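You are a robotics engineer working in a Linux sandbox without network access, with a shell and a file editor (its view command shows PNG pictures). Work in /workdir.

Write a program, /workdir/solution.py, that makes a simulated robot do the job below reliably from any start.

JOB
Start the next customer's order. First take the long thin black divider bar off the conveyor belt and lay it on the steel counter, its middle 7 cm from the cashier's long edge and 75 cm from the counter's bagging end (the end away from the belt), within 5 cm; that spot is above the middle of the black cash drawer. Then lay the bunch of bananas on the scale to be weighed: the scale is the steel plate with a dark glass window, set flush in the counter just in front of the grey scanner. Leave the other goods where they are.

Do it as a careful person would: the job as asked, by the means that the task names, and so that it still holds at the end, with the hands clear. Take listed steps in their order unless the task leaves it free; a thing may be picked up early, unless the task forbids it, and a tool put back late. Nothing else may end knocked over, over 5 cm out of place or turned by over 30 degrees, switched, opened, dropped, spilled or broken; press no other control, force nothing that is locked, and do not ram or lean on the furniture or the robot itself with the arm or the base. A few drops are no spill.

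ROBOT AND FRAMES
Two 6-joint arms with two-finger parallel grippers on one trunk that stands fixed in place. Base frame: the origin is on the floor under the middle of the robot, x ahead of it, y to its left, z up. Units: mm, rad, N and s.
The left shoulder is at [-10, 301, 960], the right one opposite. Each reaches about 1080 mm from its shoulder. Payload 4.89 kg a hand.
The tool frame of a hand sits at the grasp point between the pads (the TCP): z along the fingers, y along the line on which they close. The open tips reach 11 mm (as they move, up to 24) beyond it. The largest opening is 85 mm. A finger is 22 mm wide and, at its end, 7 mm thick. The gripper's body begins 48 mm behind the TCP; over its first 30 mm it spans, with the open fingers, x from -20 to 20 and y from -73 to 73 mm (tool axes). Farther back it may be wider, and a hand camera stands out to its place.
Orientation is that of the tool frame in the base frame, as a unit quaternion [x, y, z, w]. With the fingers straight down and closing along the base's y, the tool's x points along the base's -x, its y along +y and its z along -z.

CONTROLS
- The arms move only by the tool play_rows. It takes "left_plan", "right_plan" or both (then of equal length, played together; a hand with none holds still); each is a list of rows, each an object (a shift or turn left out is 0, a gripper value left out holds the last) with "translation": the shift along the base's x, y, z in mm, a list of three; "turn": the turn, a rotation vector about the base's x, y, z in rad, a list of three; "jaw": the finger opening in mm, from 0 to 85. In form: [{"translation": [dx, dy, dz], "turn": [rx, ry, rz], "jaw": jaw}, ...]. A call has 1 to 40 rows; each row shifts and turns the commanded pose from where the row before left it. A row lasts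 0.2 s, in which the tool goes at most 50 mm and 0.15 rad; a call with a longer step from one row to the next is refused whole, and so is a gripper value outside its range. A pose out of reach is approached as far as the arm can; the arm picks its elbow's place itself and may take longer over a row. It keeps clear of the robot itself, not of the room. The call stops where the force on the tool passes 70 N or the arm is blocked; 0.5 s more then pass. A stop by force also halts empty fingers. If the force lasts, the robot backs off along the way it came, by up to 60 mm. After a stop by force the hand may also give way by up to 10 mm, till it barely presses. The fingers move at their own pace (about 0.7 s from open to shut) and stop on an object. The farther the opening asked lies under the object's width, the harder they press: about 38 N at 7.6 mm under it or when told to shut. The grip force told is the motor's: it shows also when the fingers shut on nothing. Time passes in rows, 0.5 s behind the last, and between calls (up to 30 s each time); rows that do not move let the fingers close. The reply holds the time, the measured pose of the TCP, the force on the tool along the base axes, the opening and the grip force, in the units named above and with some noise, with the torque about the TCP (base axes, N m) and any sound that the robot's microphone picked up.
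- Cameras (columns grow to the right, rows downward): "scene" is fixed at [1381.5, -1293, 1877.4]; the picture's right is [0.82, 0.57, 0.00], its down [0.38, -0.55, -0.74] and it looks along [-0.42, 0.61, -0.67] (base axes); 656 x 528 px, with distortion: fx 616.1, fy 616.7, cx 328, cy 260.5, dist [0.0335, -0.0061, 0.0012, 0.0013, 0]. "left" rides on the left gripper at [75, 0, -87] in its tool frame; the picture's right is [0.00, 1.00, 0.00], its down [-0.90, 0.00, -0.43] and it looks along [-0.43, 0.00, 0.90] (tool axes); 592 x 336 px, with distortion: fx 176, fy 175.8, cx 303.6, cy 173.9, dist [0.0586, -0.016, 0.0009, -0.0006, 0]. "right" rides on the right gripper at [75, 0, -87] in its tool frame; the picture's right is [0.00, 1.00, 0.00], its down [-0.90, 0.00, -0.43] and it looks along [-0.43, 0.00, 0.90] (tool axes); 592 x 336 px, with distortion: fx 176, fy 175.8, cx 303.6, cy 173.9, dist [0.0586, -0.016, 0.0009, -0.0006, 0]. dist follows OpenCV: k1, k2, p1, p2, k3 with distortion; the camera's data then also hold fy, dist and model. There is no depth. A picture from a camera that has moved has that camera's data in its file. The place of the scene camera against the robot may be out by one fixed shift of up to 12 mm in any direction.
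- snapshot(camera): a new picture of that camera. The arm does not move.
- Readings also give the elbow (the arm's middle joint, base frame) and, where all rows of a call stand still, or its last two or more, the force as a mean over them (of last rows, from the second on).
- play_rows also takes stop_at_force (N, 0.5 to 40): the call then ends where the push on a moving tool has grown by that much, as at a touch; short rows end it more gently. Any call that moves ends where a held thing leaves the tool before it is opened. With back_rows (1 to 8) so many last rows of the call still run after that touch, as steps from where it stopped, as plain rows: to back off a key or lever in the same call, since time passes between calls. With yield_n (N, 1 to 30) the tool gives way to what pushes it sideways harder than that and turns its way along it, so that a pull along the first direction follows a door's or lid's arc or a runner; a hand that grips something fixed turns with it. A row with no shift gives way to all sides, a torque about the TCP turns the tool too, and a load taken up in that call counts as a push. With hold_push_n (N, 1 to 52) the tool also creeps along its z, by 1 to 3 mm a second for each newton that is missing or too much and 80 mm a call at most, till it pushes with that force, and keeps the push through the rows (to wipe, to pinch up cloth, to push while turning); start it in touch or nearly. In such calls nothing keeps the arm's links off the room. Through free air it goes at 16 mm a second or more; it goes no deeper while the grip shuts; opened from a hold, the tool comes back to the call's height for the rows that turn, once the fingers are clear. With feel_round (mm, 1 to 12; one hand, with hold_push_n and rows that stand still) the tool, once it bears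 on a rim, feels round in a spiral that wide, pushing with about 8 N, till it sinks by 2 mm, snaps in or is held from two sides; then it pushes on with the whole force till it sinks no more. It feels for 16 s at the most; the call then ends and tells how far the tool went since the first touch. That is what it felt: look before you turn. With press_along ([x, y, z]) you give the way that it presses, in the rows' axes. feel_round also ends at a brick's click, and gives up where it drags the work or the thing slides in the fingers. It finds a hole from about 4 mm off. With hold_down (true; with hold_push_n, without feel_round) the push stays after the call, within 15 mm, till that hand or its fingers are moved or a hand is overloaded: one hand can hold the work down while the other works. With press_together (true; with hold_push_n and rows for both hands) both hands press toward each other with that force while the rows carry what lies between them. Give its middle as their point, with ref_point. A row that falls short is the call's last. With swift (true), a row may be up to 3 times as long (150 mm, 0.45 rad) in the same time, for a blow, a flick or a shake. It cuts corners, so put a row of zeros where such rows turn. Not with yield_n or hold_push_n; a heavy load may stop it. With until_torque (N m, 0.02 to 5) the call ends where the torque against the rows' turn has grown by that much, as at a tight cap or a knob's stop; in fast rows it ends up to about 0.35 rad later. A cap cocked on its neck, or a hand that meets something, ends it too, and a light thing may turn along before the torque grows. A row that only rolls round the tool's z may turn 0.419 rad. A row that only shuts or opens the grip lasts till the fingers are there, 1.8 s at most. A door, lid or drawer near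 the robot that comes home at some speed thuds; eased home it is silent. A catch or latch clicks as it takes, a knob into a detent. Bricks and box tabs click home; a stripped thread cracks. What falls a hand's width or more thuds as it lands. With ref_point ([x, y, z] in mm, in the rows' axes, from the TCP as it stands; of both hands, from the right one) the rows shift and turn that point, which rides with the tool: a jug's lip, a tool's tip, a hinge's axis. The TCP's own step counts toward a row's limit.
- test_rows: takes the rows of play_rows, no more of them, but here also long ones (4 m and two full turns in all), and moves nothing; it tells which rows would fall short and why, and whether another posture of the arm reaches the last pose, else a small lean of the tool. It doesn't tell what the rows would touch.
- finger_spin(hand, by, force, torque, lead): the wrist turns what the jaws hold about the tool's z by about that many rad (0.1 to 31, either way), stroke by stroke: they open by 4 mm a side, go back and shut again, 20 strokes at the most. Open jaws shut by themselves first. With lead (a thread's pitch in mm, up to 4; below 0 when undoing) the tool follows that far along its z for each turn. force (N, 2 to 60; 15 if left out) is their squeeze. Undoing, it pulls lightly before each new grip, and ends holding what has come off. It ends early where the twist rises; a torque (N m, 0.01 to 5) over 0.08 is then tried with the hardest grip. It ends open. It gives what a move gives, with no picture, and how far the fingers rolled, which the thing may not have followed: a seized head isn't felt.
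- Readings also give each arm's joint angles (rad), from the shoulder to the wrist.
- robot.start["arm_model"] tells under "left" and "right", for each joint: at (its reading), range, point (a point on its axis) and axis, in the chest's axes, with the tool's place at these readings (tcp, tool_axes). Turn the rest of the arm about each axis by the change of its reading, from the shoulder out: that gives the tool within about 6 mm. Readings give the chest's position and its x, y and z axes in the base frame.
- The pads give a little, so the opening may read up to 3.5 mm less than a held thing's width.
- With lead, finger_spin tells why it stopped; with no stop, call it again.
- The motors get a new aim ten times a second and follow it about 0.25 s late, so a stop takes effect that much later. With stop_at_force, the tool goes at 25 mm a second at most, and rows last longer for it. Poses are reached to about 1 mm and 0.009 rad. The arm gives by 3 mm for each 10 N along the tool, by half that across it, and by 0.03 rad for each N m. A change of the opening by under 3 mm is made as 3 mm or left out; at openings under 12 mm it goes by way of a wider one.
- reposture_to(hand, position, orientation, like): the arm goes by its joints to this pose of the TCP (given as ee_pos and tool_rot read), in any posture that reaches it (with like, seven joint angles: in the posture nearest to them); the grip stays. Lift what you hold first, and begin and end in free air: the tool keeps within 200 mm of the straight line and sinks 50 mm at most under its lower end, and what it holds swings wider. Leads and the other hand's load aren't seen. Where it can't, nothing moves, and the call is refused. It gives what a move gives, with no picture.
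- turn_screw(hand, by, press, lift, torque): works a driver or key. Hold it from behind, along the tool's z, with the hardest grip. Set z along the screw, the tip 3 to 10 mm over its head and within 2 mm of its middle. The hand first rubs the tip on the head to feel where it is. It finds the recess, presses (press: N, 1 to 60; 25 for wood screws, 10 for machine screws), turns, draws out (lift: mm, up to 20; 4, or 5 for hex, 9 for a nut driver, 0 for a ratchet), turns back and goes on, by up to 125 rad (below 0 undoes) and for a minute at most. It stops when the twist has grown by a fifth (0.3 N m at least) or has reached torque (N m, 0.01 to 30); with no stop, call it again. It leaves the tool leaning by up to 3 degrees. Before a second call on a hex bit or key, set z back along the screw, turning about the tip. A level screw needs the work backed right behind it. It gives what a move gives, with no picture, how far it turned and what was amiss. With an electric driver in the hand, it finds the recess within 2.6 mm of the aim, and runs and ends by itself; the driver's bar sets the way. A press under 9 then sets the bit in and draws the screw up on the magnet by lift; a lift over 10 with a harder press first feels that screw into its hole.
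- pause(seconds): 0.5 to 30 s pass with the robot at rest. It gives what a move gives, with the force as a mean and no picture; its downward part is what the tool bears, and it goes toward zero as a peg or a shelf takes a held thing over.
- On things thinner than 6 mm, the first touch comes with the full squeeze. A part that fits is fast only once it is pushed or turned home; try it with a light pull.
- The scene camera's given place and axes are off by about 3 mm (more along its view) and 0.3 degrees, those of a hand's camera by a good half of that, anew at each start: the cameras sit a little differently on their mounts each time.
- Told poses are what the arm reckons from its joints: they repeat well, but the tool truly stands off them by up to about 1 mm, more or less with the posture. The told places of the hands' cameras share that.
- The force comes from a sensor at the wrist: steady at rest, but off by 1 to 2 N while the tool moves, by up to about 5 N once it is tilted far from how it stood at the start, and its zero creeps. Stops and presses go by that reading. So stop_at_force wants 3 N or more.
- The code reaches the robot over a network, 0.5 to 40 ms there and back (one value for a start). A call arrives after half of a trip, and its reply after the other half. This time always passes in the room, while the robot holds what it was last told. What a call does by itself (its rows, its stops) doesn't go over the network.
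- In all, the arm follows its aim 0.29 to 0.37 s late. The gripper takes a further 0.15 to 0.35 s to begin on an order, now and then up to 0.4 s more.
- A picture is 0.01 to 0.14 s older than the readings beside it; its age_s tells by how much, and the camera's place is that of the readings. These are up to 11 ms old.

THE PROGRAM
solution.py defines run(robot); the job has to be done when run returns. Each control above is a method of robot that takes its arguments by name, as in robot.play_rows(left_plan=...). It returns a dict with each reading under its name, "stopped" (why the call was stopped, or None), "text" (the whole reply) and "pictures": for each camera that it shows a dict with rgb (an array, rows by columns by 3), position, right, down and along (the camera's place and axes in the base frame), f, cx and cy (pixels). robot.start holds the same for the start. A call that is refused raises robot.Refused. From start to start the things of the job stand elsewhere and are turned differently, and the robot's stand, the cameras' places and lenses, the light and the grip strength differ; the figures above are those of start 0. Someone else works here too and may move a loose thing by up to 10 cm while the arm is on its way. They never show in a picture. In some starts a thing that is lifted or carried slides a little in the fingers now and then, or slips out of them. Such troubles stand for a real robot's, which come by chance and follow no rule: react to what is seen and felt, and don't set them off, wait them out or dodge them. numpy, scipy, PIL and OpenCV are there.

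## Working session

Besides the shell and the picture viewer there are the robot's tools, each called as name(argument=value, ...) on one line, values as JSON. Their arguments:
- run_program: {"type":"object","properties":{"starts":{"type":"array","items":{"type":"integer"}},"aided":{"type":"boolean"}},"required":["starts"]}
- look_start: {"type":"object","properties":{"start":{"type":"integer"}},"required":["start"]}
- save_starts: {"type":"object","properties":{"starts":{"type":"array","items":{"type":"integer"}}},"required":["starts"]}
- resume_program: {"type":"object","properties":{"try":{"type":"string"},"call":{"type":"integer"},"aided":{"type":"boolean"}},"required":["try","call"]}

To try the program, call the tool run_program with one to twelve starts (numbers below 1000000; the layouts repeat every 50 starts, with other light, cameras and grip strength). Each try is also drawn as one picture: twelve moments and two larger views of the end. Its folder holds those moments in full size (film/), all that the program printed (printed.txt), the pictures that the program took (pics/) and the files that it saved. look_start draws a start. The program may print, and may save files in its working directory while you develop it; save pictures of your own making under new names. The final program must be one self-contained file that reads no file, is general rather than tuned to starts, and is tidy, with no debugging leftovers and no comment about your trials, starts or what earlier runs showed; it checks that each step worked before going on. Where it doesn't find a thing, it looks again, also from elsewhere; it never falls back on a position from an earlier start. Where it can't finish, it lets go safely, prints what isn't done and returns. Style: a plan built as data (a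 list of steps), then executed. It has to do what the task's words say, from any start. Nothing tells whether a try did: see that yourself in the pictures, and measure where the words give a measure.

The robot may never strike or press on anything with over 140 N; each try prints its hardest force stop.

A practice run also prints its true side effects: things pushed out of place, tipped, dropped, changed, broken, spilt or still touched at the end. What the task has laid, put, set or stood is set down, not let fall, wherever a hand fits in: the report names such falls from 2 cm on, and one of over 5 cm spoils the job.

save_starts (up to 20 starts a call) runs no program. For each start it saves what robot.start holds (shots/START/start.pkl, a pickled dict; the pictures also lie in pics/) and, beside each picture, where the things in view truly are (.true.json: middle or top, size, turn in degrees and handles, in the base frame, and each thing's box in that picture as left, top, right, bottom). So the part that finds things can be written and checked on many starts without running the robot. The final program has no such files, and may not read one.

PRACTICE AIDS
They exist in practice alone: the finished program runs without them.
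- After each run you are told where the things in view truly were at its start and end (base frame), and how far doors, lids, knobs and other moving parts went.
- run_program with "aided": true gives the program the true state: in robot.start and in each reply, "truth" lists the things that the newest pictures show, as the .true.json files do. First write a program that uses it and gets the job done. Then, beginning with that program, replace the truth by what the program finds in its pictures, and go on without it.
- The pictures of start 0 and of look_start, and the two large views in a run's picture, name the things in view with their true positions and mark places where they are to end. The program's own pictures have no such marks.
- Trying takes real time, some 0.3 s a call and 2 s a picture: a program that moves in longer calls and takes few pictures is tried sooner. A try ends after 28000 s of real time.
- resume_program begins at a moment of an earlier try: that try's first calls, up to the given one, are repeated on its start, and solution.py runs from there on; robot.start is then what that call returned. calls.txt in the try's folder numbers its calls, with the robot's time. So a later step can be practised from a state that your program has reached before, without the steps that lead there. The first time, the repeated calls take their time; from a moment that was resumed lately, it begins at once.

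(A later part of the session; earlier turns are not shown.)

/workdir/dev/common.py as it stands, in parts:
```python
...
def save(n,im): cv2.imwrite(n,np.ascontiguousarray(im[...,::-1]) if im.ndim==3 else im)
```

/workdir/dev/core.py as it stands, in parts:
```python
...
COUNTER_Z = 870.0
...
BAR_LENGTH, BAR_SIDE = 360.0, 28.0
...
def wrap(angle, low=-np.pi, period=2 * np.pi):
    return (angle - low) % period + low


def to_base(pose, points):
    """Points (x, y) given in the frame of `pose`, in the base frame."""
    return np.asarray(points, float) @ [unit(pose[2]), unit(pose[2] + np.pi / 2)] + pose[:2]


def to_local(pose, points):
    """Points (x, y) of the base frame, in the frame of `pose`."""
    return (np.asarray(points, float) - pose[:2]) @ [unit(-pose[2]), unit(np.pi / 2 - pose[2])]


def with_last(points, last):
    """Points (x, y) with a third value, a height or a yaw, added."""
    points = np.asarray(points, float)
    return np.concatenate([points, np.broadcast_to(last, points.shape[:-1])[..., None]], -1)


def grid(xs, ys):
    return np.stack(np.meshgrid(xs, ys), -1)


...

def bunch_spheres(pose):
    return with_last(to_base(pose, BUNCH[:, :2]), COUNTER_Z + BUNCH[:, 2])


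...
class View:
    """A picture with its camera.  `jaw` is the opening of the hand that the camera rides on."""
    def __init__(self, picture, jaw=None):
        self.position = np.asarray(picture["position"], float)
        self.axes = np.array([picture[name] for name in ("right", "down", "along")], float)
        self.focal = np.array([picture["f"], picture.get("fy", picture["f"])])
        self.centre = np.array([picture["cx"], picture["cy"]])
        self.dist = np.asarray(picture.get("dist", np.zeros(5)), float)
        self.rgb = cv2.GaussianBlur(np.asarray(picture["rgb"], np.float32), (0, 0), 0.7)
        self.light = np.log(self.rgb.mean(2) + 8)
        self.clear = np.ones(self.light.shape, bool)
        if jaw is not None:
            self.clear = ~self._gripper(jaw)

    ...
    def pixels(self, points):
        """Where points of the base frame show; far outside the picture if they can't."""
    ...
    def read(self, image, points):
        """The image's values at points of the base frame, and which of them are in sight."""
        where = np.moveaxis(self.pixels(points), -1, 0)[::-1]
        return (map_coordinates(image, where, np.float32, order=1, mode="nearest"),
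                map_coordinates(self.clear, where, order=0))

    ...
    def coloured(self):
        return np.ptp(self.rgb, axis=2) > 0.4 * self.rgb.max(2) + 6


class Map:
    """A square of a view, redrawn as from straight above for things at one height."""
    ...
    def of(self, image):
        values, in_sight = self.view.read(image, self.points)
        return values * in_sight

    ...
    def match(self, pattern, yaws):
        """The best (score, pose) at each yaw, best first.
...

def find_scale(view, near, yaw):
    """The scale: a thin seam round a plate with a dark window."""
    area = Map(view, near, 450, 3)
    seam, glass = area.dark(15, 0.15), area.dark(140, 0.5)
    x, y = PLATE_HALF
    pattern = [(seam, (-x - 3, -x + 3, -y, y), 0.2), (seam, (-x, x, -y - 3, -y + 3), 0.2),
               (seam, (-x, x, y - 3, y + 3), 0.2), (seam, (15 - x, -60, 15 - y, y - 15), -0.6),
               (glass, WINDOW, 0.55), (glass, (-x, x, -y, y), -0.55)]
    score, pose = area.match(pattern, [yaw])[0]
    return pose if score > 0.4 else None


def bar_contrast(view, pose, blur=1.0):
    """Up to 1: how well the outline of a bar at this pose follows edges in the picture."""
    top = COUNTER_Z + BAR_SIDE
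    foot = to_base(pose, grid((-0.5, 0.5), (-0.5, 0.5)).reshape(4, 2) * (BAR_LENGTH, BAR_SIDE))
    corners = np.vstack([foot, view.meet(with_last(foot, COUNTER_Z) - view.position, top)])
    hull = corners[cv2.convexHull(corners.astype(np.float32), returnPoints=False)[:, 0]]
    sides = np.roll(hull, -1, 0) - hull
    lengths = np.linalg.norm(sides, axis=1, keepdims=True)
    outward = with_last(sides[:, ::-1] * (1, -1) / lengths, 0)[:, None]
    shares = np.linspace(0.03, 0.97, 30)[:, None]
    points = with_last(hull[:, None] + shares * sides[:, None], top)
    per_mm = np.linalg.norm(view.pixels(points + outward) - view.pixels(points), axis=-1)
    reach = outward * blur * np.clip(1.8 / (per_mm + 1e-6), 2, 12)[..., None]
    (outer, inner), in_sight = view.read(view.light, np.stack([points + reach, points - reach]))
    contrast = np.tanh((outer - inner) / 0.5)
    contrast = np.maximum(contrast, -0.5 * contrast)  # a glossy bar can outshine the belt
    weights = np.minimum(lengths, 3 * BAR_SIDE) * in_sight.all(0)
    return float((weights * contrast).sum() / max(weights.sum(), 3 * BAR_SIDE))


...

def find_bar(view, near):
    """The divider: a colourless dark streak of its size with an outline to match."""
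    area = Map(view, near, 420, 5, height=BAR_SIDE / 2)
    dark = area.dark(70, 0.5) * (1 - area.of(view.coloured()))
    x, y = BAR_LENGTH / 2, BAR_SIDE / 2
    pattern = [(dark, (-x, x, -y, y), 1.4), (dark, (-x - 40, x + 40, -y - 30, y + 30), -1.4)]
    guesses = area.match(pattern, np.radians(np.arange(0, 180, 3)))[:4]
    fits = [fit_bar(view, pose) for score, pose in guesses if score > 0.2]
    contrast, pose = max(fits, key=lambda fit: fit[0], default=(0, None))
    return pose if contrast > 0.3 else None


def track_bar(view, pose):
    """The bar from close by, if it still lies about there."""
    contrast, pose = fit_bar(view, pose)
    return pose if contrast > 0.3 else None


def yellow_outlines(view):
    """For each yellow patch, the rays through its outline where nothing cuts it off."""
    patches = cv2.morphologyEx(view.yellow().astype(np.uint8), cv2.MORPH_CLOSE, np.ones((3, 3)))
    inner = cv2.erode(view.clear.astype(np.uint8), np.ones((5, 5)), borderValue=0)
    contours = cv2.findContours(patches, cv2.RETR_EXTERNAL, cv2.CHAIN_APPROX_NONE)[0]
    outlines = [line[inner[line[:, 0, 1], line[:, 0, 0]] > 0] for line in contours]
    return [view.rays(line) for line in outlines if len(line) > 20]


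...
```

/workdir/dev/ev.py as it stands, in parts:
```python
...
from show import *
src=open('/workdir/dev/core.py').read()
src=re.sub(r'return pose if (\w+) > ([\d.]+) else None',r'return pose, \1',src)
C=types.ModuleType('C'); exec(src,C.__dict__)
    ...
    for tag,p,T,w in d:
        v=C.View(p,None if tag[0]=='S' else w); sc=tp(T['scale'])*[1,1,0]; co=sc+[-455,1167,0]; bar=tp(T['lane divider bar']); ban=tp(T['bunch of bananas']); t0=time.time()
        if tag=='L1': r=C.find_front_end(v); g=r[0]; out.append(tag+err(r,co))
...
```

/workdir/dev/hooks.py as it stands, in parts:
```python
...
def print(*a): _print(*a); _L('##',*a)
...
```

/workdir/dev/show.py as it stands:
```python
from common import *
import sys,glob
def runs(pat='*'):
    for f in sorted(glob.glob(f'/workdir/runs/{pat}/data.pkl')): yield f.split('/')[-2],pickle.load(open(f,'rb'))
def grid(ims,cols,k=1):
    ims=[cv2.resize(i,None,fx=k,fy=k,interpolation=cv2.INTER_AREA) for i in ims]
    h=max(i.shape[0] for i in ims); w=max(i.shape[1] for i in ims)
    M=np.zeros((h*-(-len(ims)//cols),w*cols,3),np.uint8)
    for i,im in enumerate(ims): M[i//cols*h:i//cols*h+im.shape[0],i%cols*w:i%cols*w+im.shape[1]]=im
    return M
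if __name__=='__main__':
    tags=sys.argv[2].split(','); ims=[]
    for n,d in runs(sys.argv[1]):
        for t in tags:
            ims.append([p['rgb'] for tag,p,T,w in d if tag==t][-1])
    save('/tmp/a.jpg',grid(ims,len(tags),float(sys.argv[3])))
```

View /tmp/a.jpg

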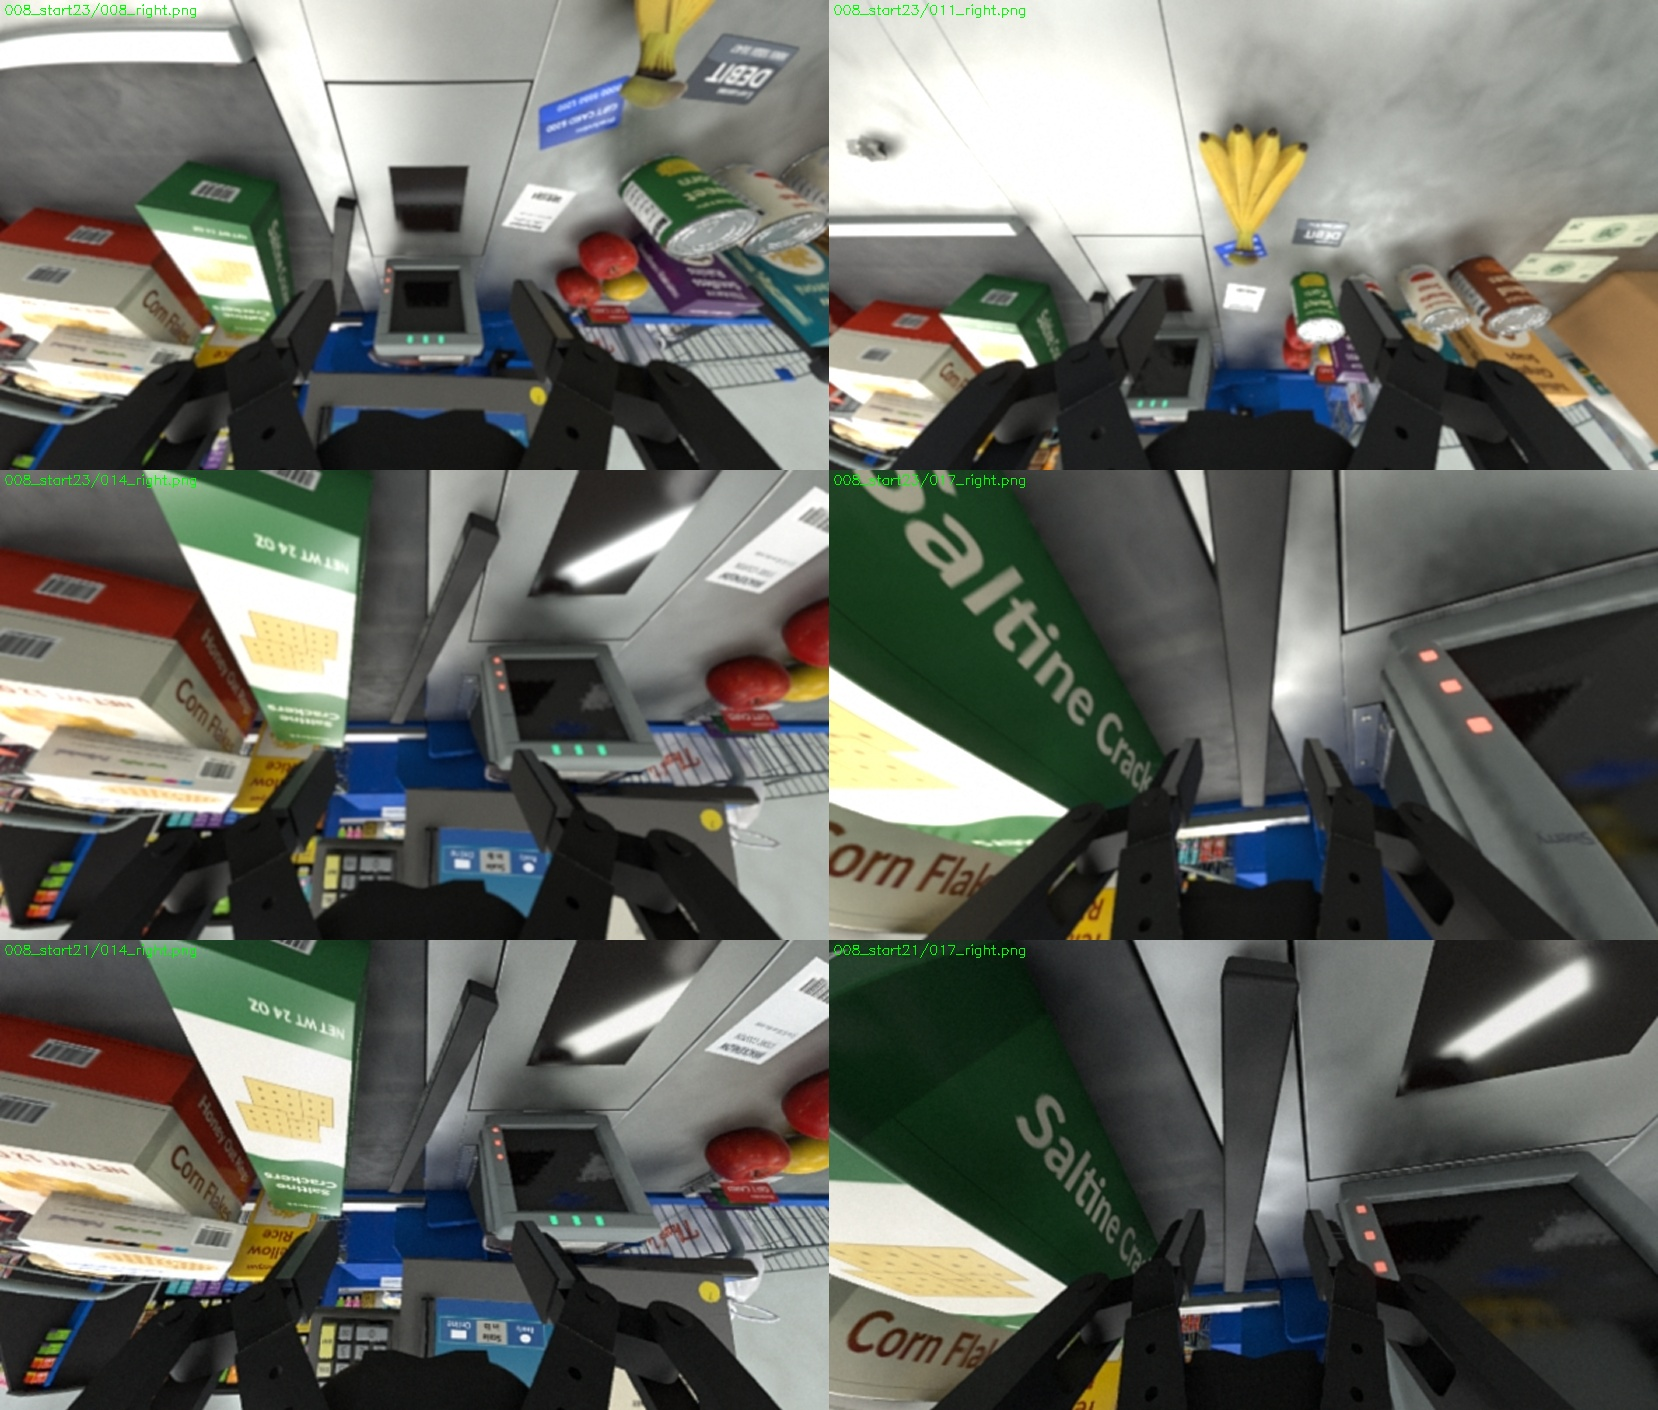

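```bash
cd /workdir; cp dev/core.py dev/core_v1.py; python3 - <<'E'
s=open('dev/core.py').read()
a=s.index('def bar_contrast'); b=s.index('def yellow_outlines')
new='''def bar_evidence(view, poses):
    """For points round the outline of a bar at each pose: how well they lie on an edge with
    plain dark surface inside it (up to 1), and how many pixels each stands for."""
    poses = np.asarray(poses)[:, None]
    turn = np.exp(1j * poses[..., 2])
    rim, outward = (np.stack([z.real, z.imag], -1) for z in (BAR_RIM * turn, BAR_OUTWARD * turn))
    rim += poses[..., :2]
    side_hidden = ((view.position[:2] - rim) * outward).sum(-1) < 0
    points = with_last(rim, COUNTER_Z + BAR_SIDE * side_hidden)
    ahead = with_last(outward[..., ::-1] * (-BAR_STEP, BAR_STEP), 0)
    run = (view.pixels(points + ahead) - view.pixels(points)) @ (1, 1j)
    slope, in_sight = view.read(view.slope, points)
    slope *= np.exp(-1j * np.angle(run))
    edge = slope.imag / np.sqrt(slope.imag ** 2 + (4 * slope.real) ** 2 + EPS ** 2)
    edge = edge ** 2 * np.where(edge > 0, 1, NEG)  # a glossy bar can outshine the belt
    inside = with_last(rim - outward * BAR_SIDE * 0.4, COUNTER_Z + BAR_SIDE)
    return edge * view.read(view.plain, inside)[0], np.abs(run) * in_sight


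def fit_bar(view, guess):
    """(agreement up to 1, share in sight, pose) of the bar that fits best near a guess."""
    pose = guess
    for step in (3.0, 1.5, 0.5):
        ticks = np.arange(-4, 5) * step
        across = [(0, (near + far) / 2, (far - near) / BAR_LENGTH) for near in ticks for far in ticks]
        lengthwise = [(shift, 0, 0) for shift in np.arange(-30, 31) * step]
        for shifts in map(np.array, (across, lengthwise)):
            poses = with_last(to_base(pose, shifts[:, :2]), pose[2] + shifts[:, 2])
            edge, weight = bar_evidence(view, poses)
            best = ((edge - E0) * weight).sum(1).argmax()
            pose, edge, weight = poses[best], edge[best], weight[best]
    return float(edge @ weight / max(weight.sum(), 100)), np.mean(weight > 0), pose


def find_bar(view, near):
    """The divider: the end of a colourless dark streak, with an outline of the bar's size."""
    area = Map(view, near, 420, 5, height=BAR_SIDE / 2)
    dark = area.dark(70, 0.5) * (1 - area.of(view.coloured()))
    x, y = BAR_LENGTH / 2, BAR_SIDE / 2
    pattern = [(dark, (-x, 0, -y, y), 1.4), (dark, (-x - 40, 0, -y - 30, y + 30), -1.4)]
    guesses = area.match(pattern, np.radians(np.arange(0, 360, 4)))[:NG]
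    fits = [fit_bar(view, pose) for score, pose in guesses if score > 0.2]
    fits = [fit for fit in fits if fit[1] > 0.5]
    global FITS; FITS = fits
    agreement, _, pose = max(fits, key=lambda fit: fit[0], default=(0, 0, None))
    return pose if agreement > 0.3 else None


def track_bar(view, pose):
    """The bar from close by, if it still lies about there."""
    agreement, _, pose = fit_bar(view, pose)
    return pose if agreement > 0.3 else None


'''
s=s[:a]+new+s[b:]
s=s.replace('''def bunch_spheres(pose):''','''EPS, NEG, E0, NG, PL = 0.03, 0.6, 0.25, 30, 0.06
BAR_STEP = 7.0
_x = np.arange(-BAR_LENGTH / 2 + 5, BAR_LENGTH / 2, BAR_STEP)
_y = np.arange(-10.5, 14, 7)
BAR_RIM = np.concatenate([_x + 14j, _x - 14j, 180 + 1j * _y, -180 + 1j * _y])
BAR_OUTWARD = np.concatenate([_x * 0 + 1j, _x * 0 - 1j, 1 + 0 * _y, -1 + 0 * _y])


def bunch_spheres(pose):''')
s=s.replace('''        self.clear = np.ones(self.light.shape, bool)
''','''        down, right = np.gradient(self.light)
        self.slope = right + 1j * down
        self.plain = ~self.coloured() / (1 + (np.abs(self.slope) / PL) ** 2)
        self.clear = np.ones(self.light.shape, bool)
''')
s=s.replace('''map_coordinates(image, where, np.float32, order=1, mode="nearest"),''','''map_coordinates(image, where, np.result_type(image, np.float32), order=1, mode="nearest"),''')
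open('dev/core.py','w').write(s)
E
cat > dev/evb.py <<'E'
import sys,time,re,types
from show import *
from multiprocessing import Pool
cv2.setNumThreads(1)
src=open('/workdir/dev/core.py').read()
src=re.sub(r'return pose if (\w+) > ([\d.]+) else None',r'return pose, \1',src)
C=types.ModuleType('C'); exec(src,C.__dict__)
for a in sys.argv[2:]: exec(a,C.__dict__)
def tp(B): return np.array([*(B.get('centre') or B['top'])[:2],np.radians(B['yaw'])])
def err(p,t): return np.r_[C.to_local(t,p[:2]),np.degrees(C.wrap(p[2]-t[2],-np.pi/2,np.pi))]
jobs=[]
for n,d in runs(sys.argv[1]):
    cnt={}
    for i,(tag,p,T,w) in enumerate(d):
        if 'lane divider bar' not in T: continue
        k=tag if isinstance(tag,str) else tag[0]
        cnt[k]=cnt.get(k,0)+1
        if cnt[k]>(2 if n<'009' else 9): continue
        if k in('R1','R2','B1','B6','find_bar','find_scale'): jobs.append((n,i,k,'find',p,w,tp(T['lane divider bar'])))
        if k in('B2','B3','track_bar'): jobs.append((n,i,k,'track',p,w,tp(T['lane divider bar'])))
def do(j):
    n,i,k,m,p,w,t=j; v=C.View(p,w); t0=time.process_time()
    if m=='find':
        pose,s=C.find_bar(v,t+[-60,60,0])
        false=[f[0] for f in getattr(C,'FITS',[]) if (np.abs(err(f[2],t))>(25,8,4)).any()]
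        tr=C.fit_bar(v,t)
        x=f'false {max(false,default=0):.2f} fromtruth {tr[0]:.2f} vis {tr[1]:.2f}'
    else: pose,s=C.track_bar(v,t+[6,4,.02]); x=''
    return f'{m} {k} {n}/{i} {None if pose is None else err(pose,t).round(1)} {s:.2f} {x} {time.process_time()-t0:.1f}s'
if __name__=='__main__':
    with Pool() as P: print('\n'.join(sorted(P.map(do,jobs))))
E
nproc; cd dev; time python3 evb.py '00[78]*'
```

```text
2
find B1 007_start0/5 [106.8  40.1  18.1] 0.40 false 0.40 fromtruth 0.59 vis 1.00 1.1s
find B1 007_start12/5 [ 1.5 -4.3  2.3] 0.47 false 0.40 fromtruth 0.60 vis 1.00 1.1s
find B1 007_start15/5 [133.   50.1  17.8] 0.40 false 0.40 fromtruth 0.57 vis 1.00 1.0s
find B1 007_start2/5 [-1.7 -5.5  2.6] 0.41 false 0.39 fromtruth 0.62 vis 1.00 1.0s
find B1 007_start23/5 [-1.9 -2.6  2.2] 0.46 false 0.40 fromtruth 0.57 vis 1.00 1.1s
find B1 007_start5/5 [-2.6 -5.7  2.3] 0.49 false 0.41 fromtruth 0.64 vis 1.00 1.1s
find B6 007_start0/11 [-0.1 -1.3  0.5] 0.87 false 0.52 fromtruth 0.87 vis 1.00 1.1s
find B6 007_start12/11 [0.4 2.5 0.1] 0.91 false 0.46 fromtruth 0.91 vis 1.00 1.1s
find B6 007_start15/11 [-2.3 -0.2  0.3] 0.84 false 0.26 fromtruth 0.84 vis 1.00 1.0s
find B6 007_start2/11 [-5.3  0.6 -0.4] 0.80 false 0.57 fromtruth 0.80 vis 1.00 1.1s
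find B6 007_start23/11 [ 205.9 -410.3    6.7] 0.11 false 0.11 fromtruth 0.03 vis 0.01 1.1s
find B6 007_start5/11 [ 1.1 -1.4  0.2] 0.87 false 0.56 fromtruth 0.87 vis 1.00 1.0s
find R1 007_start0/2 [104.1   1.8  -4. ] 0.21 false 0.21 fromtruth 0.33 vis 0.26 1.2s
find R1 007_start12/2 [118.3   6.3  -2.4] 0.20 false 0.20 fromtruth 0.32 vis 0.26 1.1s
find R1 007_start15/2 [138.3  53.3  17.4] 0.41 false 0.41 fromtruth 0.52 vis 0.42 1.0s
find R1 007_start2/2 [53.6 21.  17.8] 0.36 false 0.36 fromtruth 0.59 vis 0.49 1.0s
find R1 007_start23/2 [-3.5 -4.   2.7] 0.42 false 0.41 fromtruth 0.54 vis 0.43 1.0s
find R1 007_start5/2 [101.5   1.4  -2.9] 0.22 false 0.22 fromtruth 0.35 vis 0.26 1.1s
find R2 007_start0/4 [ 67.3 324.5 -87.2] 0.40 false 0.40 fromtruth 0.57 vis 0.26 1.1s
find R2 007_start12/4 [ 66.6 331.5 -87.4] 0.39 false 0.39 fromtruth 0.58 vis 0.26 1.2s
find R2 007_start15/4 [93.3  4.9 -2.7] 0.24 false 0.24 fromtruth 0.56 vis 0.26 1.0s
find R2 007_start2/4 [ 72.  323.1 -87.4] 0.37 false 0.37 fromtruth 0.56 vis 0.26 1.1s
find R2 007_start23/4 [ 69.  331.3 -86.9] 0.35 false 0.35 fromtruth 0.56 vis 0.25 1.1s
find R2 007_start5/4 [ 68.5 325.3 -87.3] 0.38 false 0.38 fromtruth 0.61 vis 0.26 1.1s
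find find_bar 008_start1/5 [ 0.8  2.1 -0.3] 0.58 false 0.51 fromtruth 0.58 vis 1.00 1.0s
find find_bar 008_start1/9 [-3.9  2.5  0.2] 0.75 false 0.27 fromtruth 0.75 vis 1.00 1.0s
find find_bar 008_start21/10 [93.7  0.4  0.2] 0.59 false 0.59 fromtruth 0.58 vis 1.00 1.2s
find find_bar 008_start21/5 [-0.8  0.6 -0.2] 0.60 false 0.53 fromtruth 0.60 vis 1.00 1.2s
find find_bar 008_start23/5 [-1.7  2.5  0.1] 0.59 false 0.51 fromtruth 0.59 vis 1.00 1.2s
find find_bar 008_start23/9 [1.617e+02 2.300e+00 1.000e-01] 0.61 false 0.61 fromtruth 0.59 vis 1.00 1.1s
find find_scale 008_start1/2 [ 0.5  5.3 -1.5] 0.56 false 0.43 fromtruth 0.56 vis 0.57 1.1s
find find_scale 008_start21/2 [-1.6  1.8 -0.7] 0.57 false 0.38 fromtruth 0.57 vis 0.57 1.1s
find find_scale 008_start23/2 [-2.8  3.4 -0.1] 0.57 false 0.34 fromtruth 0.57 vis 0.55 1.1s
track B2 007_start0/6 [13.9  1.5 -0.2] 0.64  0.0s
track B2 007_start12/6 [-1.1  1.  -0. ] 0.72  0.0s
track B2 007_start15/6 [-5.6  2.5 -0.3] 0.65  0.0s
track B2 007_start2/6 [-4.6  0.3 -0.1] 0.60  0.0s
track B2 007_start23/6 [14.9  2.2 -0.4] 0.64  0.0s
track B2 007_start5/6 [-1.1 -0.4  0.1] 0.69  0.0s
track B3 007_start0/7 [ 6.4 -0.8  0.9] 0.49  0.0s
track B3 007_start12/7 [6.4 0.4 0. ] 0.53  0.0s
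track B3 007_start15/7 [8.4 0.8 0.7] 0.43  0.0s
track B3 007_start2/7 [-6.1  0.9  0.4] 0.43  0.0s
track B3 007_start23/7 [-2.1  1.2 -0.4] 0.43  0.0s
track B3 007_start5/7 [-6.6 -0.6  0.5] 0.49  0.0s
track track_bar 008_start1/6 [-3.6  1.1 -0.4] 0.66  0.0s
track track_bar 008_start1/7 [30.4  2.3 -0.7] 0.46  0.0s
track track_bar 008_start21/6 [-0.6  1.1 -0.3] 0.68  0.0s
track track_bar 008_start21/7 [-7.1  2.8 -0.6] 0.55  0.0s
track track_bar 008_start23/10 [-36.1   2.   -0.3] 0.66  0.0s
track track_bar 008_start23/6 [13.4  1.8 -0.3] 0.65  0.0s
real	0m21.245s
user	0m38.664s
sys	0m0.406s
```

```bash
cd /workdir/dev; cat > vb.py <<'E'
import sys
sel=sys.argv[1].split(','); sys.argv=[sys.argv[0],'*']+sys.argv[2:]
from evb import *
ims=[]
def draw(im,v,pose,K):
    turn=np.exp(1j*pose[2]); rim,out=(np.stack([z.real,z.imag],-1) for z in (C.BAR_RIM*turn,C.BAR_OUTWARD*turn)); rim+=pose[:2]
    P=C.with_last(rim,870+28*(((v.position[:2]-rim)*out).sum(-1)<0)); e,w=C.bar_evidence(v,[pose])
    for q,ee in zip(v.pixels(P),e[0]):
        ee=max(ee,0)
        if q[0]>0: cv2.circle(im,tuple(int(x) for x in (q+.5)*K),2,(int(255*(1-ee)),int(255*ee),0),-1)
for j in jobs:
    n,i,k,m,p,w,t=j
    if f'{n}/{i}' in sel:
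        v=C.View(p,w); K=2.7; im=cv2.resize(p['rgb'],None,fx=K,fy=K,interpolation=cv2.INTER_CUBIC)
        im2=im.copy()
        draw(im,v,C.fit_bar(v,t)[2],K)
        if m=='find':
            C.find_bar(v,t+[-60,60,0]); F=sorted([f for f in C.FITS if (np.abs(err(f[2],t))>(25,8,4)).any()],key=lambda f:-f[0])
            for f in F[:3]: draw(im2,v,f[2],K); print(n,i,f[0],err(f[2],t).round())
        ims+=[im[:700,400:1200],im2[:700,400:1200]]
save('/tmp/a.jpg',grid(ims,2))
E
python3 vb.py 007_start0/5,008_start23/9
```

```text
007_start0 5 0.4013265038043879 [107.  40.  18.]
007_start0 5 0.39687755508720657 [105.  40.  18.]
007_start0 5 0.27863835592947456 [175.  28.  16.]
008_start23 9 0.6140192995681198 [162.   2.   0.]
008_start23 9 0.5689235278938237 [50.  2.  0.]
008_start23 9 0.5564505138043219 [168.   1.  -2.]
```

View /tmp/a.jpg

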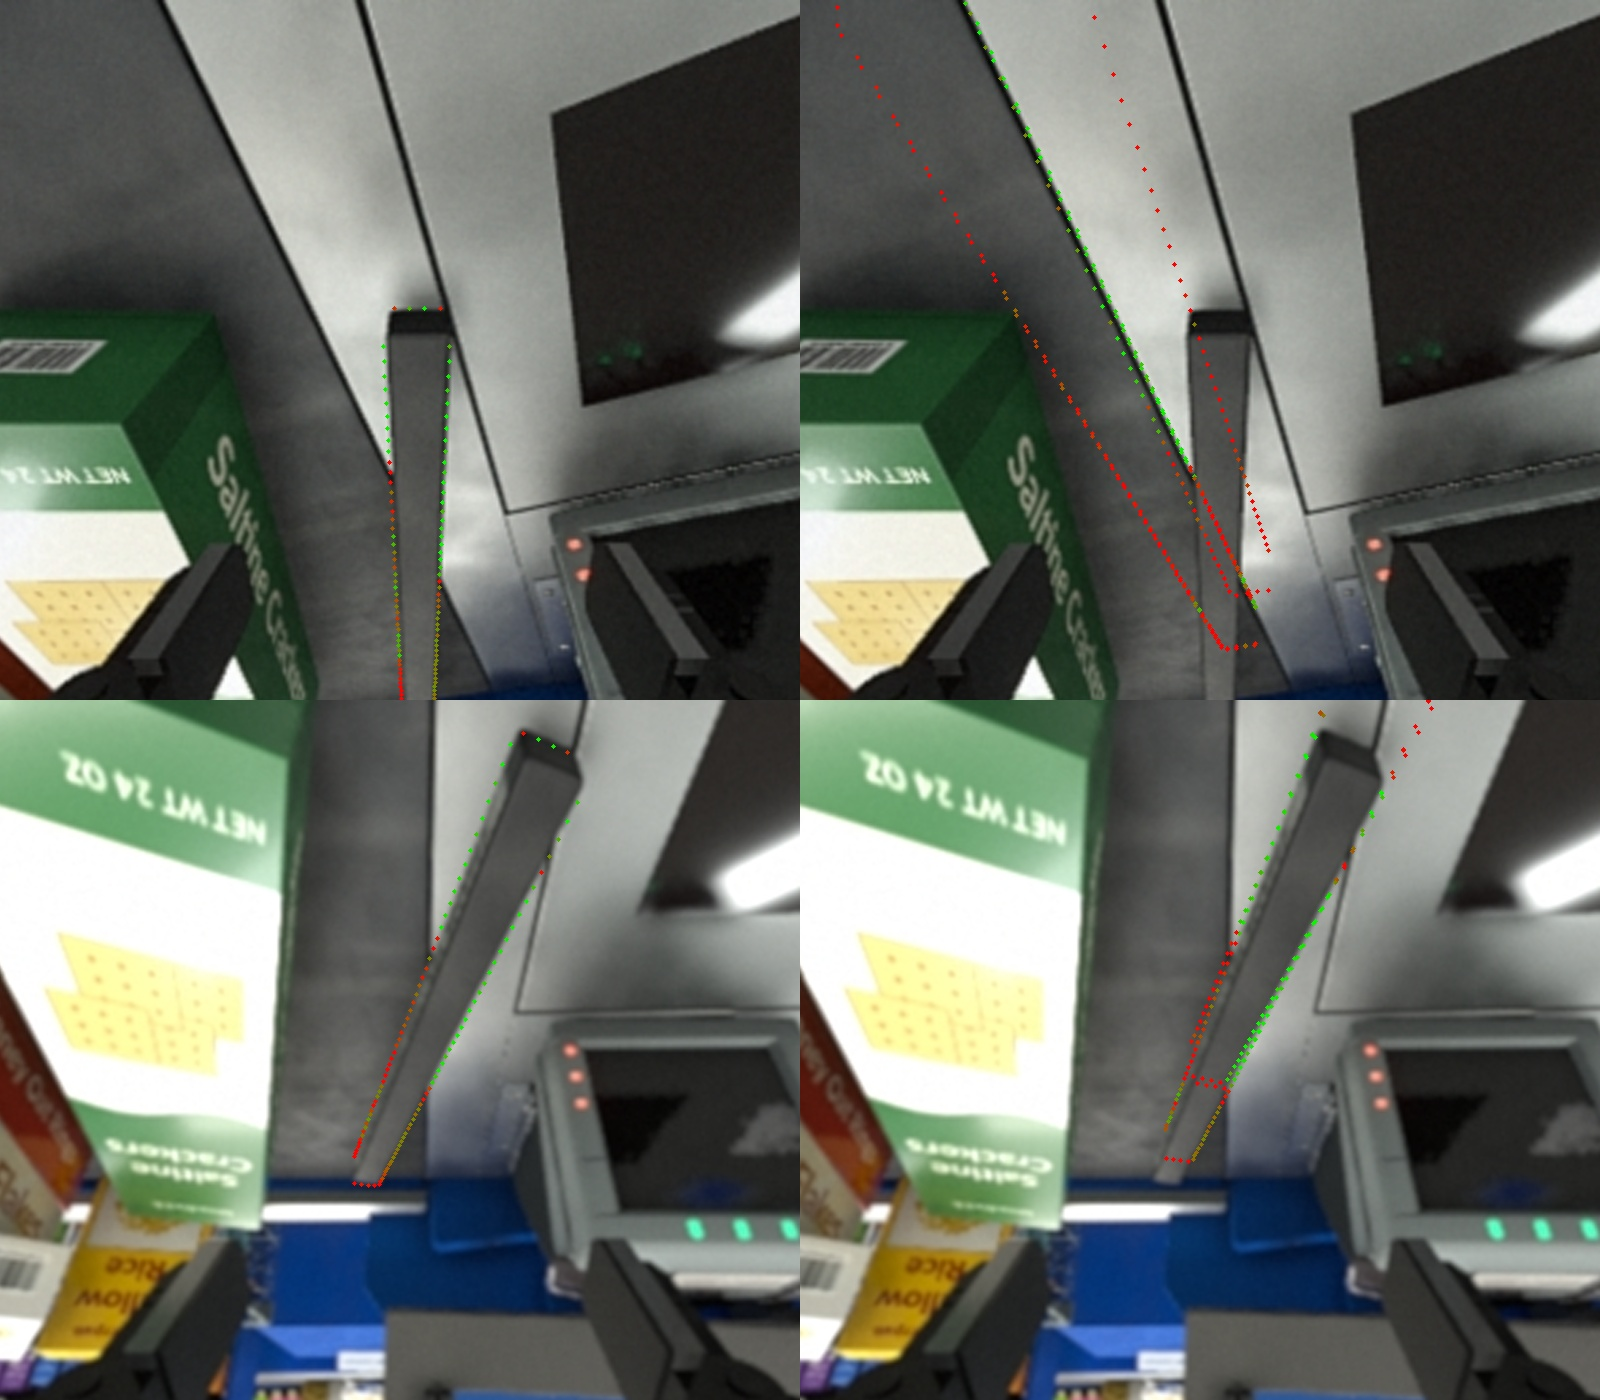

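```bash
cd /workdir; python3 - <<'E'
s=open('dev/core.py').read()
a=s.index('def bar_evidence'); b=s.index('def yellow_outlines')
new='''def bar_evidence(view, poses):
    """For points round the outline of a bar at each pose: how well they lie on an edge with
    a plain dark surface inside it (up to 1), and how many pixels each stands for."""
    poses = np.asarray(poses)[:, None]
    turn = np.exp(1j * poses[..., 2])
    rim, outward = (np.stack([z.real, z.imag], -1) for z in (BAR_RIM * turn, BAR_OUTWARD * turn))
    rim += poses[..., :2]
    side_hidden = ((view.position[:2] - rim) * outward).sum(-1) < 0
    points = with_last(rim, COUNTER_Z + BAR_SIDE * side_hidden)
    ahead = with_last(outward[..., ::-1] * (-7, 7), 0)
    run = (view.pixels(points + ahead) - view.pixels(points)) @ (1, 1j)
    slope, in_sight = view.read(view.slope, points)
    slope *= np.exp(-1j * np.angle(run))
    edge = slope.imag ** 2 / (slope.imag ** 2 + (4 * slope.real) ** 2 + EPS ** 2)
    edge[slope.imag < 0] *= NEG  # the glossy bar can outshine the belt
    inside = with_last(rim - outward * BAR_SIDE * 0.4, COUNTER_Z + BAR_SIDE)
    return edge * view.read(view.plain, inside)[0], np.abs(run) * in_sight


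def fit_bar(view, guess):
    """The bar that fits best near a guess: how well its worse long side and its better end
    agree with the picture (up to 1), and its pose."""
    pose = guess
    for step, count in ((3.0, 10), (1.5, 4), (0.5, 4)):
        near, far = grid(*[np.arange(-count, count + 1) * step] * 2).reshape(-1, 2).T
        across = np.column_stack([0 * near, (near + far) / 2, (far - near) / BAR_LENGTH])
        for shifts in (across, np.outer(np.arange(-30, 31) * step, (1, 0, 0))):
            poses = with_last(to_base(pose, shifts[:, :2]), pose[2] + shifts[:, 2])
            edge, weight = bar_evidence(view, poses)
            strayed = np.linalg.norm(poses[:, :2] - guess[:2], axis=1)
            best = (((edge - E0) * weight).sum(1) - PEN * strayed).argmax()
            pose, edge, weight = poses[best], edge[best], weight[best]
    left, right, *ends = (edge[side] @ weight[side] / max(weight[side].sum(), 5)
                          for side in BAR_OUTWARD == [[1j], [-1j], [1], [-1]])
    return min(left, right), max(ends), pose


def find_bar(view, near):
    """The divider: the end of a colourless dark streak, with an outline of the bar's size."""
    area = Map(view, near, 420, 5, height=BAR_SIDE / 2)
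    dark = area.dark(70, 0.5) * (1 - area.of(view.coloured()))
    x, y = BAR_LENGTH / 2, BAR_SIDE / 2
    pattern = [(dark, (-x, 0, -y, y), 1.4), (dark, (-x - 40, 0, -y - 30, y + 30), -1.4)]
    guesses = area.match(pattern, np.radians(np.arange(0, 360, 4)))[:NG]
    fits = [fit_bar(view, pose) for score, pose in guesses if score > 0.2]
    global FITS; FITS = fits
    agreement, _, pose = max((fit for fit in fits if fit[1] > 0.25), key=lambda fit: fit[0], default=(0, 0, None))
    return pose if agreement > 0.3 else None


def track_bar(view, pose):
    """The bar from close by, if it still lies about there."""
    agreement, _, pose = fit_bar(view, pose)
    return pose if agreement > 0.3 else None


'''
s=s[:a]+new+s[b:]
s=s.replace("EPS, NEG, E0, NG, PL = 0.03, 0.6, 0.25, 30, 0.06","EPS, NEG, E0, NG, PL, PEN = 0.02, 0.7, 0.25, 30, 0.06, 0.3").replace("_y = np.arange(-10.5, 14, 7)","_y = np.linspace(-9, 9, 8)")
open('dev/core.py','w').write(s)
s=open('dev/evb.py').read()
s=s.replace("false=[f[0] for f in getattr(C,'FITS',[]) if (np","false=[f[0] for f in getattr(C,'FITS',[]) if f[1]>.25 and (np").replace(" vis "," end ")
open('dev/evb.py','w').write(s)
E
cd dev; time python3 evb.py '00[78]*'
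```

```text
find B1 007_start0/5 [-1.  -2.2  1.4] 0.56 false 0.18 fromtruth 0.54 end 0.80 1.7s
find B1 007_start12/5 [1.6 1.2 0.1] 0.56 false 0.18 fromtruth 0.55 end 0.86 1.9s
find B1 007_start15/5 [-3.3 -0.2  0.5] 0.56 false 0.17 fromtruth 0.47 end 0.83 1.8s
find B1 007_start2/5 [-1.7  1.5 -0. ] 0.57 false 0.17 fromtruth 0.56 end 0.82 1.7s
find B1 007_start23/5 [-1.7  3.7 -0.2] 0.48 false 0.22 fromtruth 0.48 end 0.83 1.7s
find B1 007_start5/5 [-3.1 -3.5  1.1] 0.60 false 0.21 fromtruth 0.59 end 0.91 1.7s
find B6 007_start0/11 [-0.3 -1.5  0.2] 0.90 false 0.28 fromtruth 0.89 end 0.85 1.8s
find B6 007_start12/11 [0.4 2.2 0. ] 0.93 false 0.27 fromtruth 0.93 end 0.95 1.8s
find B6 007_start15/11 [-2.1 -0.1  0.4] 0.88 false 0.26 fromtruth 0.87 end 0.87 1.7s
find B6 007_start2/11 [ 3.4  0.7 -0.3] 0.85 false 0.25 fromtruth 0.84 end 0.88 1.8s
find B6 007_start23/11 [ 316.6 -421.7    6.8] 0.14 false 0.14 fromtruth 0.00 end 0.74 1.7s
find B6 007_start5/11 [ 0.9 -1.3  0.3] 0.89 false 0.27 fromtruth 0.88 end 0.90 1.6s
find R1 007_start0/2 [ 334.6 -217.6  -60.3] 0.16 false 0.16 fromtruth 0.42 end 0.59 1.8s
find R1 007_start12/2 [-2.   0.9  0.5] 0.49 false 0.18 fromtruth 0.50 end 0.69 1.7s
find R1 007_start15/2 [-0.5  4.6 -1.1] 0.64 false 0.53 fromtruth 0.56 end 0.54 1.8s
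find R1 007_start2/2 [-1.6 -0.3 -0. ] 0.59 false 0.23 fromtruth 0.62 end 0.72 1.8s
find R1 007_start23/2 [-4.2  3.5 -0.8] 0.55 false 0.20 fromtruth 0.54 end 0.60 1.7s
find R1 007_start5/2 [-2.7  5.4 -2.1] 0.43 false 0.17 fromtruth 0.44 end 0.68 1.7s
find R2 007_start0/4 [-2.8 -1.2  0.1] 0.62 false 0.58 fromtruth 0.63 end 0.81 1.8s
find R2 007_start12/4 [-2.6  6.4 -1.5] 0.63 false 0.27 fromtruth 0.65 end 0.84 1.9s
find R2 007_start15/4 [-3.4 -2.7  1.4] 0.64 false 0.51 fromtruth 0.63 end 0.82 1.7s
find R2 007_start2/4 [ 0.   3.5 -1.1] 0.59 false 0.43 fromtruth 0.60 end 0.80 1.6s
find R2 007_start23/4 [-3.9  1.4 -0.1] 0.60 false 0.26 fromtruth 0.64 end 0.82 1.8s
find R2 007_start5/4 [-1.3 -0.6 -0. ] 0.60 false 0.25 fromtruth 0.59 end 0.86 1.7s
find find_bar 008_start1/5 [-0.6  1.5 -0.1] 0.55 false 0.52 fromtruth 0.54 end 0.88 1.6s
find find_bar 008_start1/9 [1.1 2.8 0.2] 0.68 false 0.26 fromtruth 0.67 end 0.82 1.7s
find find_bar 008_start21/10 [-1.2  0.5  0.1] 0.58 false 0.29 fromtruth 0.56 end 0.86 1.9s
find find_bar 008_start21/5 [-0.8  0.5 -0.2] 0.55 false 0.33 fromtruth 0.54 end 0.82 1.7s
find find_bar 008_start23/5 [-1.6  2.4  0. ] 0.54 false 0.53 fromtruth 0.54 end 0.84 1.8s
find find_bar 008_start23/9 [-1.4  2.   0. ] 0.57 false 0.46 fromtruth 0.57 end 0.82 1.7s
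find find_scale 008_start1/2 [ 0.3  4.8 -1.2] 0.38 false 0.24 fromtruth 0.37 end 0.73 1.6s
find find_scale 008_start21/2 [-1.7  1.8 -0.6] 0.41 false 0.27 fromtruth 0.41 end 0.77 1.7s
find find_scale 008_start23/2 [-3.4  2.4 -0.2] 0.40 false 0.21 fromtruth 0.40 end 0.74 1.7s
track B2 007_start0/6 [-6.1  1.6 -0. ] 0.66  0.0s
track B2 007_start12/6 [2.9 1.  0.1] 0.72  0.0s
track B2 007_start15/6 [-5.6  2.3 -0.1] 0.63  0.0s
track B2 007_start2/6 [-0.1  0.8 -0.3] 0.63  0.0s
track B2 007_start23/6 [-4.6  2.3 -0.3] 0.60  0.0s
track B2 007_start5/6 [-1.6 -0.4  0.1] 0.72  0.0s
track B3 007_start0/7 [-3.7  0.6 -0.4] 0.40  0.0s
track B3 007_start12/7 [-1.1  0.8 -0.1] 0.52  0.0s
track B3 007_start15/7 [-5.6  0.7  0.5] 0.14  0.0s
track B3 007_start2/7 [-10.  -31.4  -0.2] 0.18  0.0s
track B3 007_start23/7 [-2.5 -2.6  1. ] 0.25  0.0s
track B3 007_start5/7 [-6.6 -0.9  0.6] 0.16  0.0s
track track_bar 008_start1/6 [ 0.4  0.8 -0.3] 0.62  0.0s
track track_bar 008_start1/7 [-4.6  2.3 -0.4] 0.04  0.0s
track track_bar 008_start21/6 [-0.6  0.8 -0.1] 0.71  0.0s
track track_bar 008_start21/7 [-6.7  4.1 -1. ] 0.11  0.0s
track track_bar 008_start23/10 [-36.1   2.   -0.3] 0.64  0.0s
track track_bar 008_start23/6 [10.9  1.8 -0.3] 0.61  0.0s
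real	0m32.301s
user	1m0.536s
sys	0m0.265s
```

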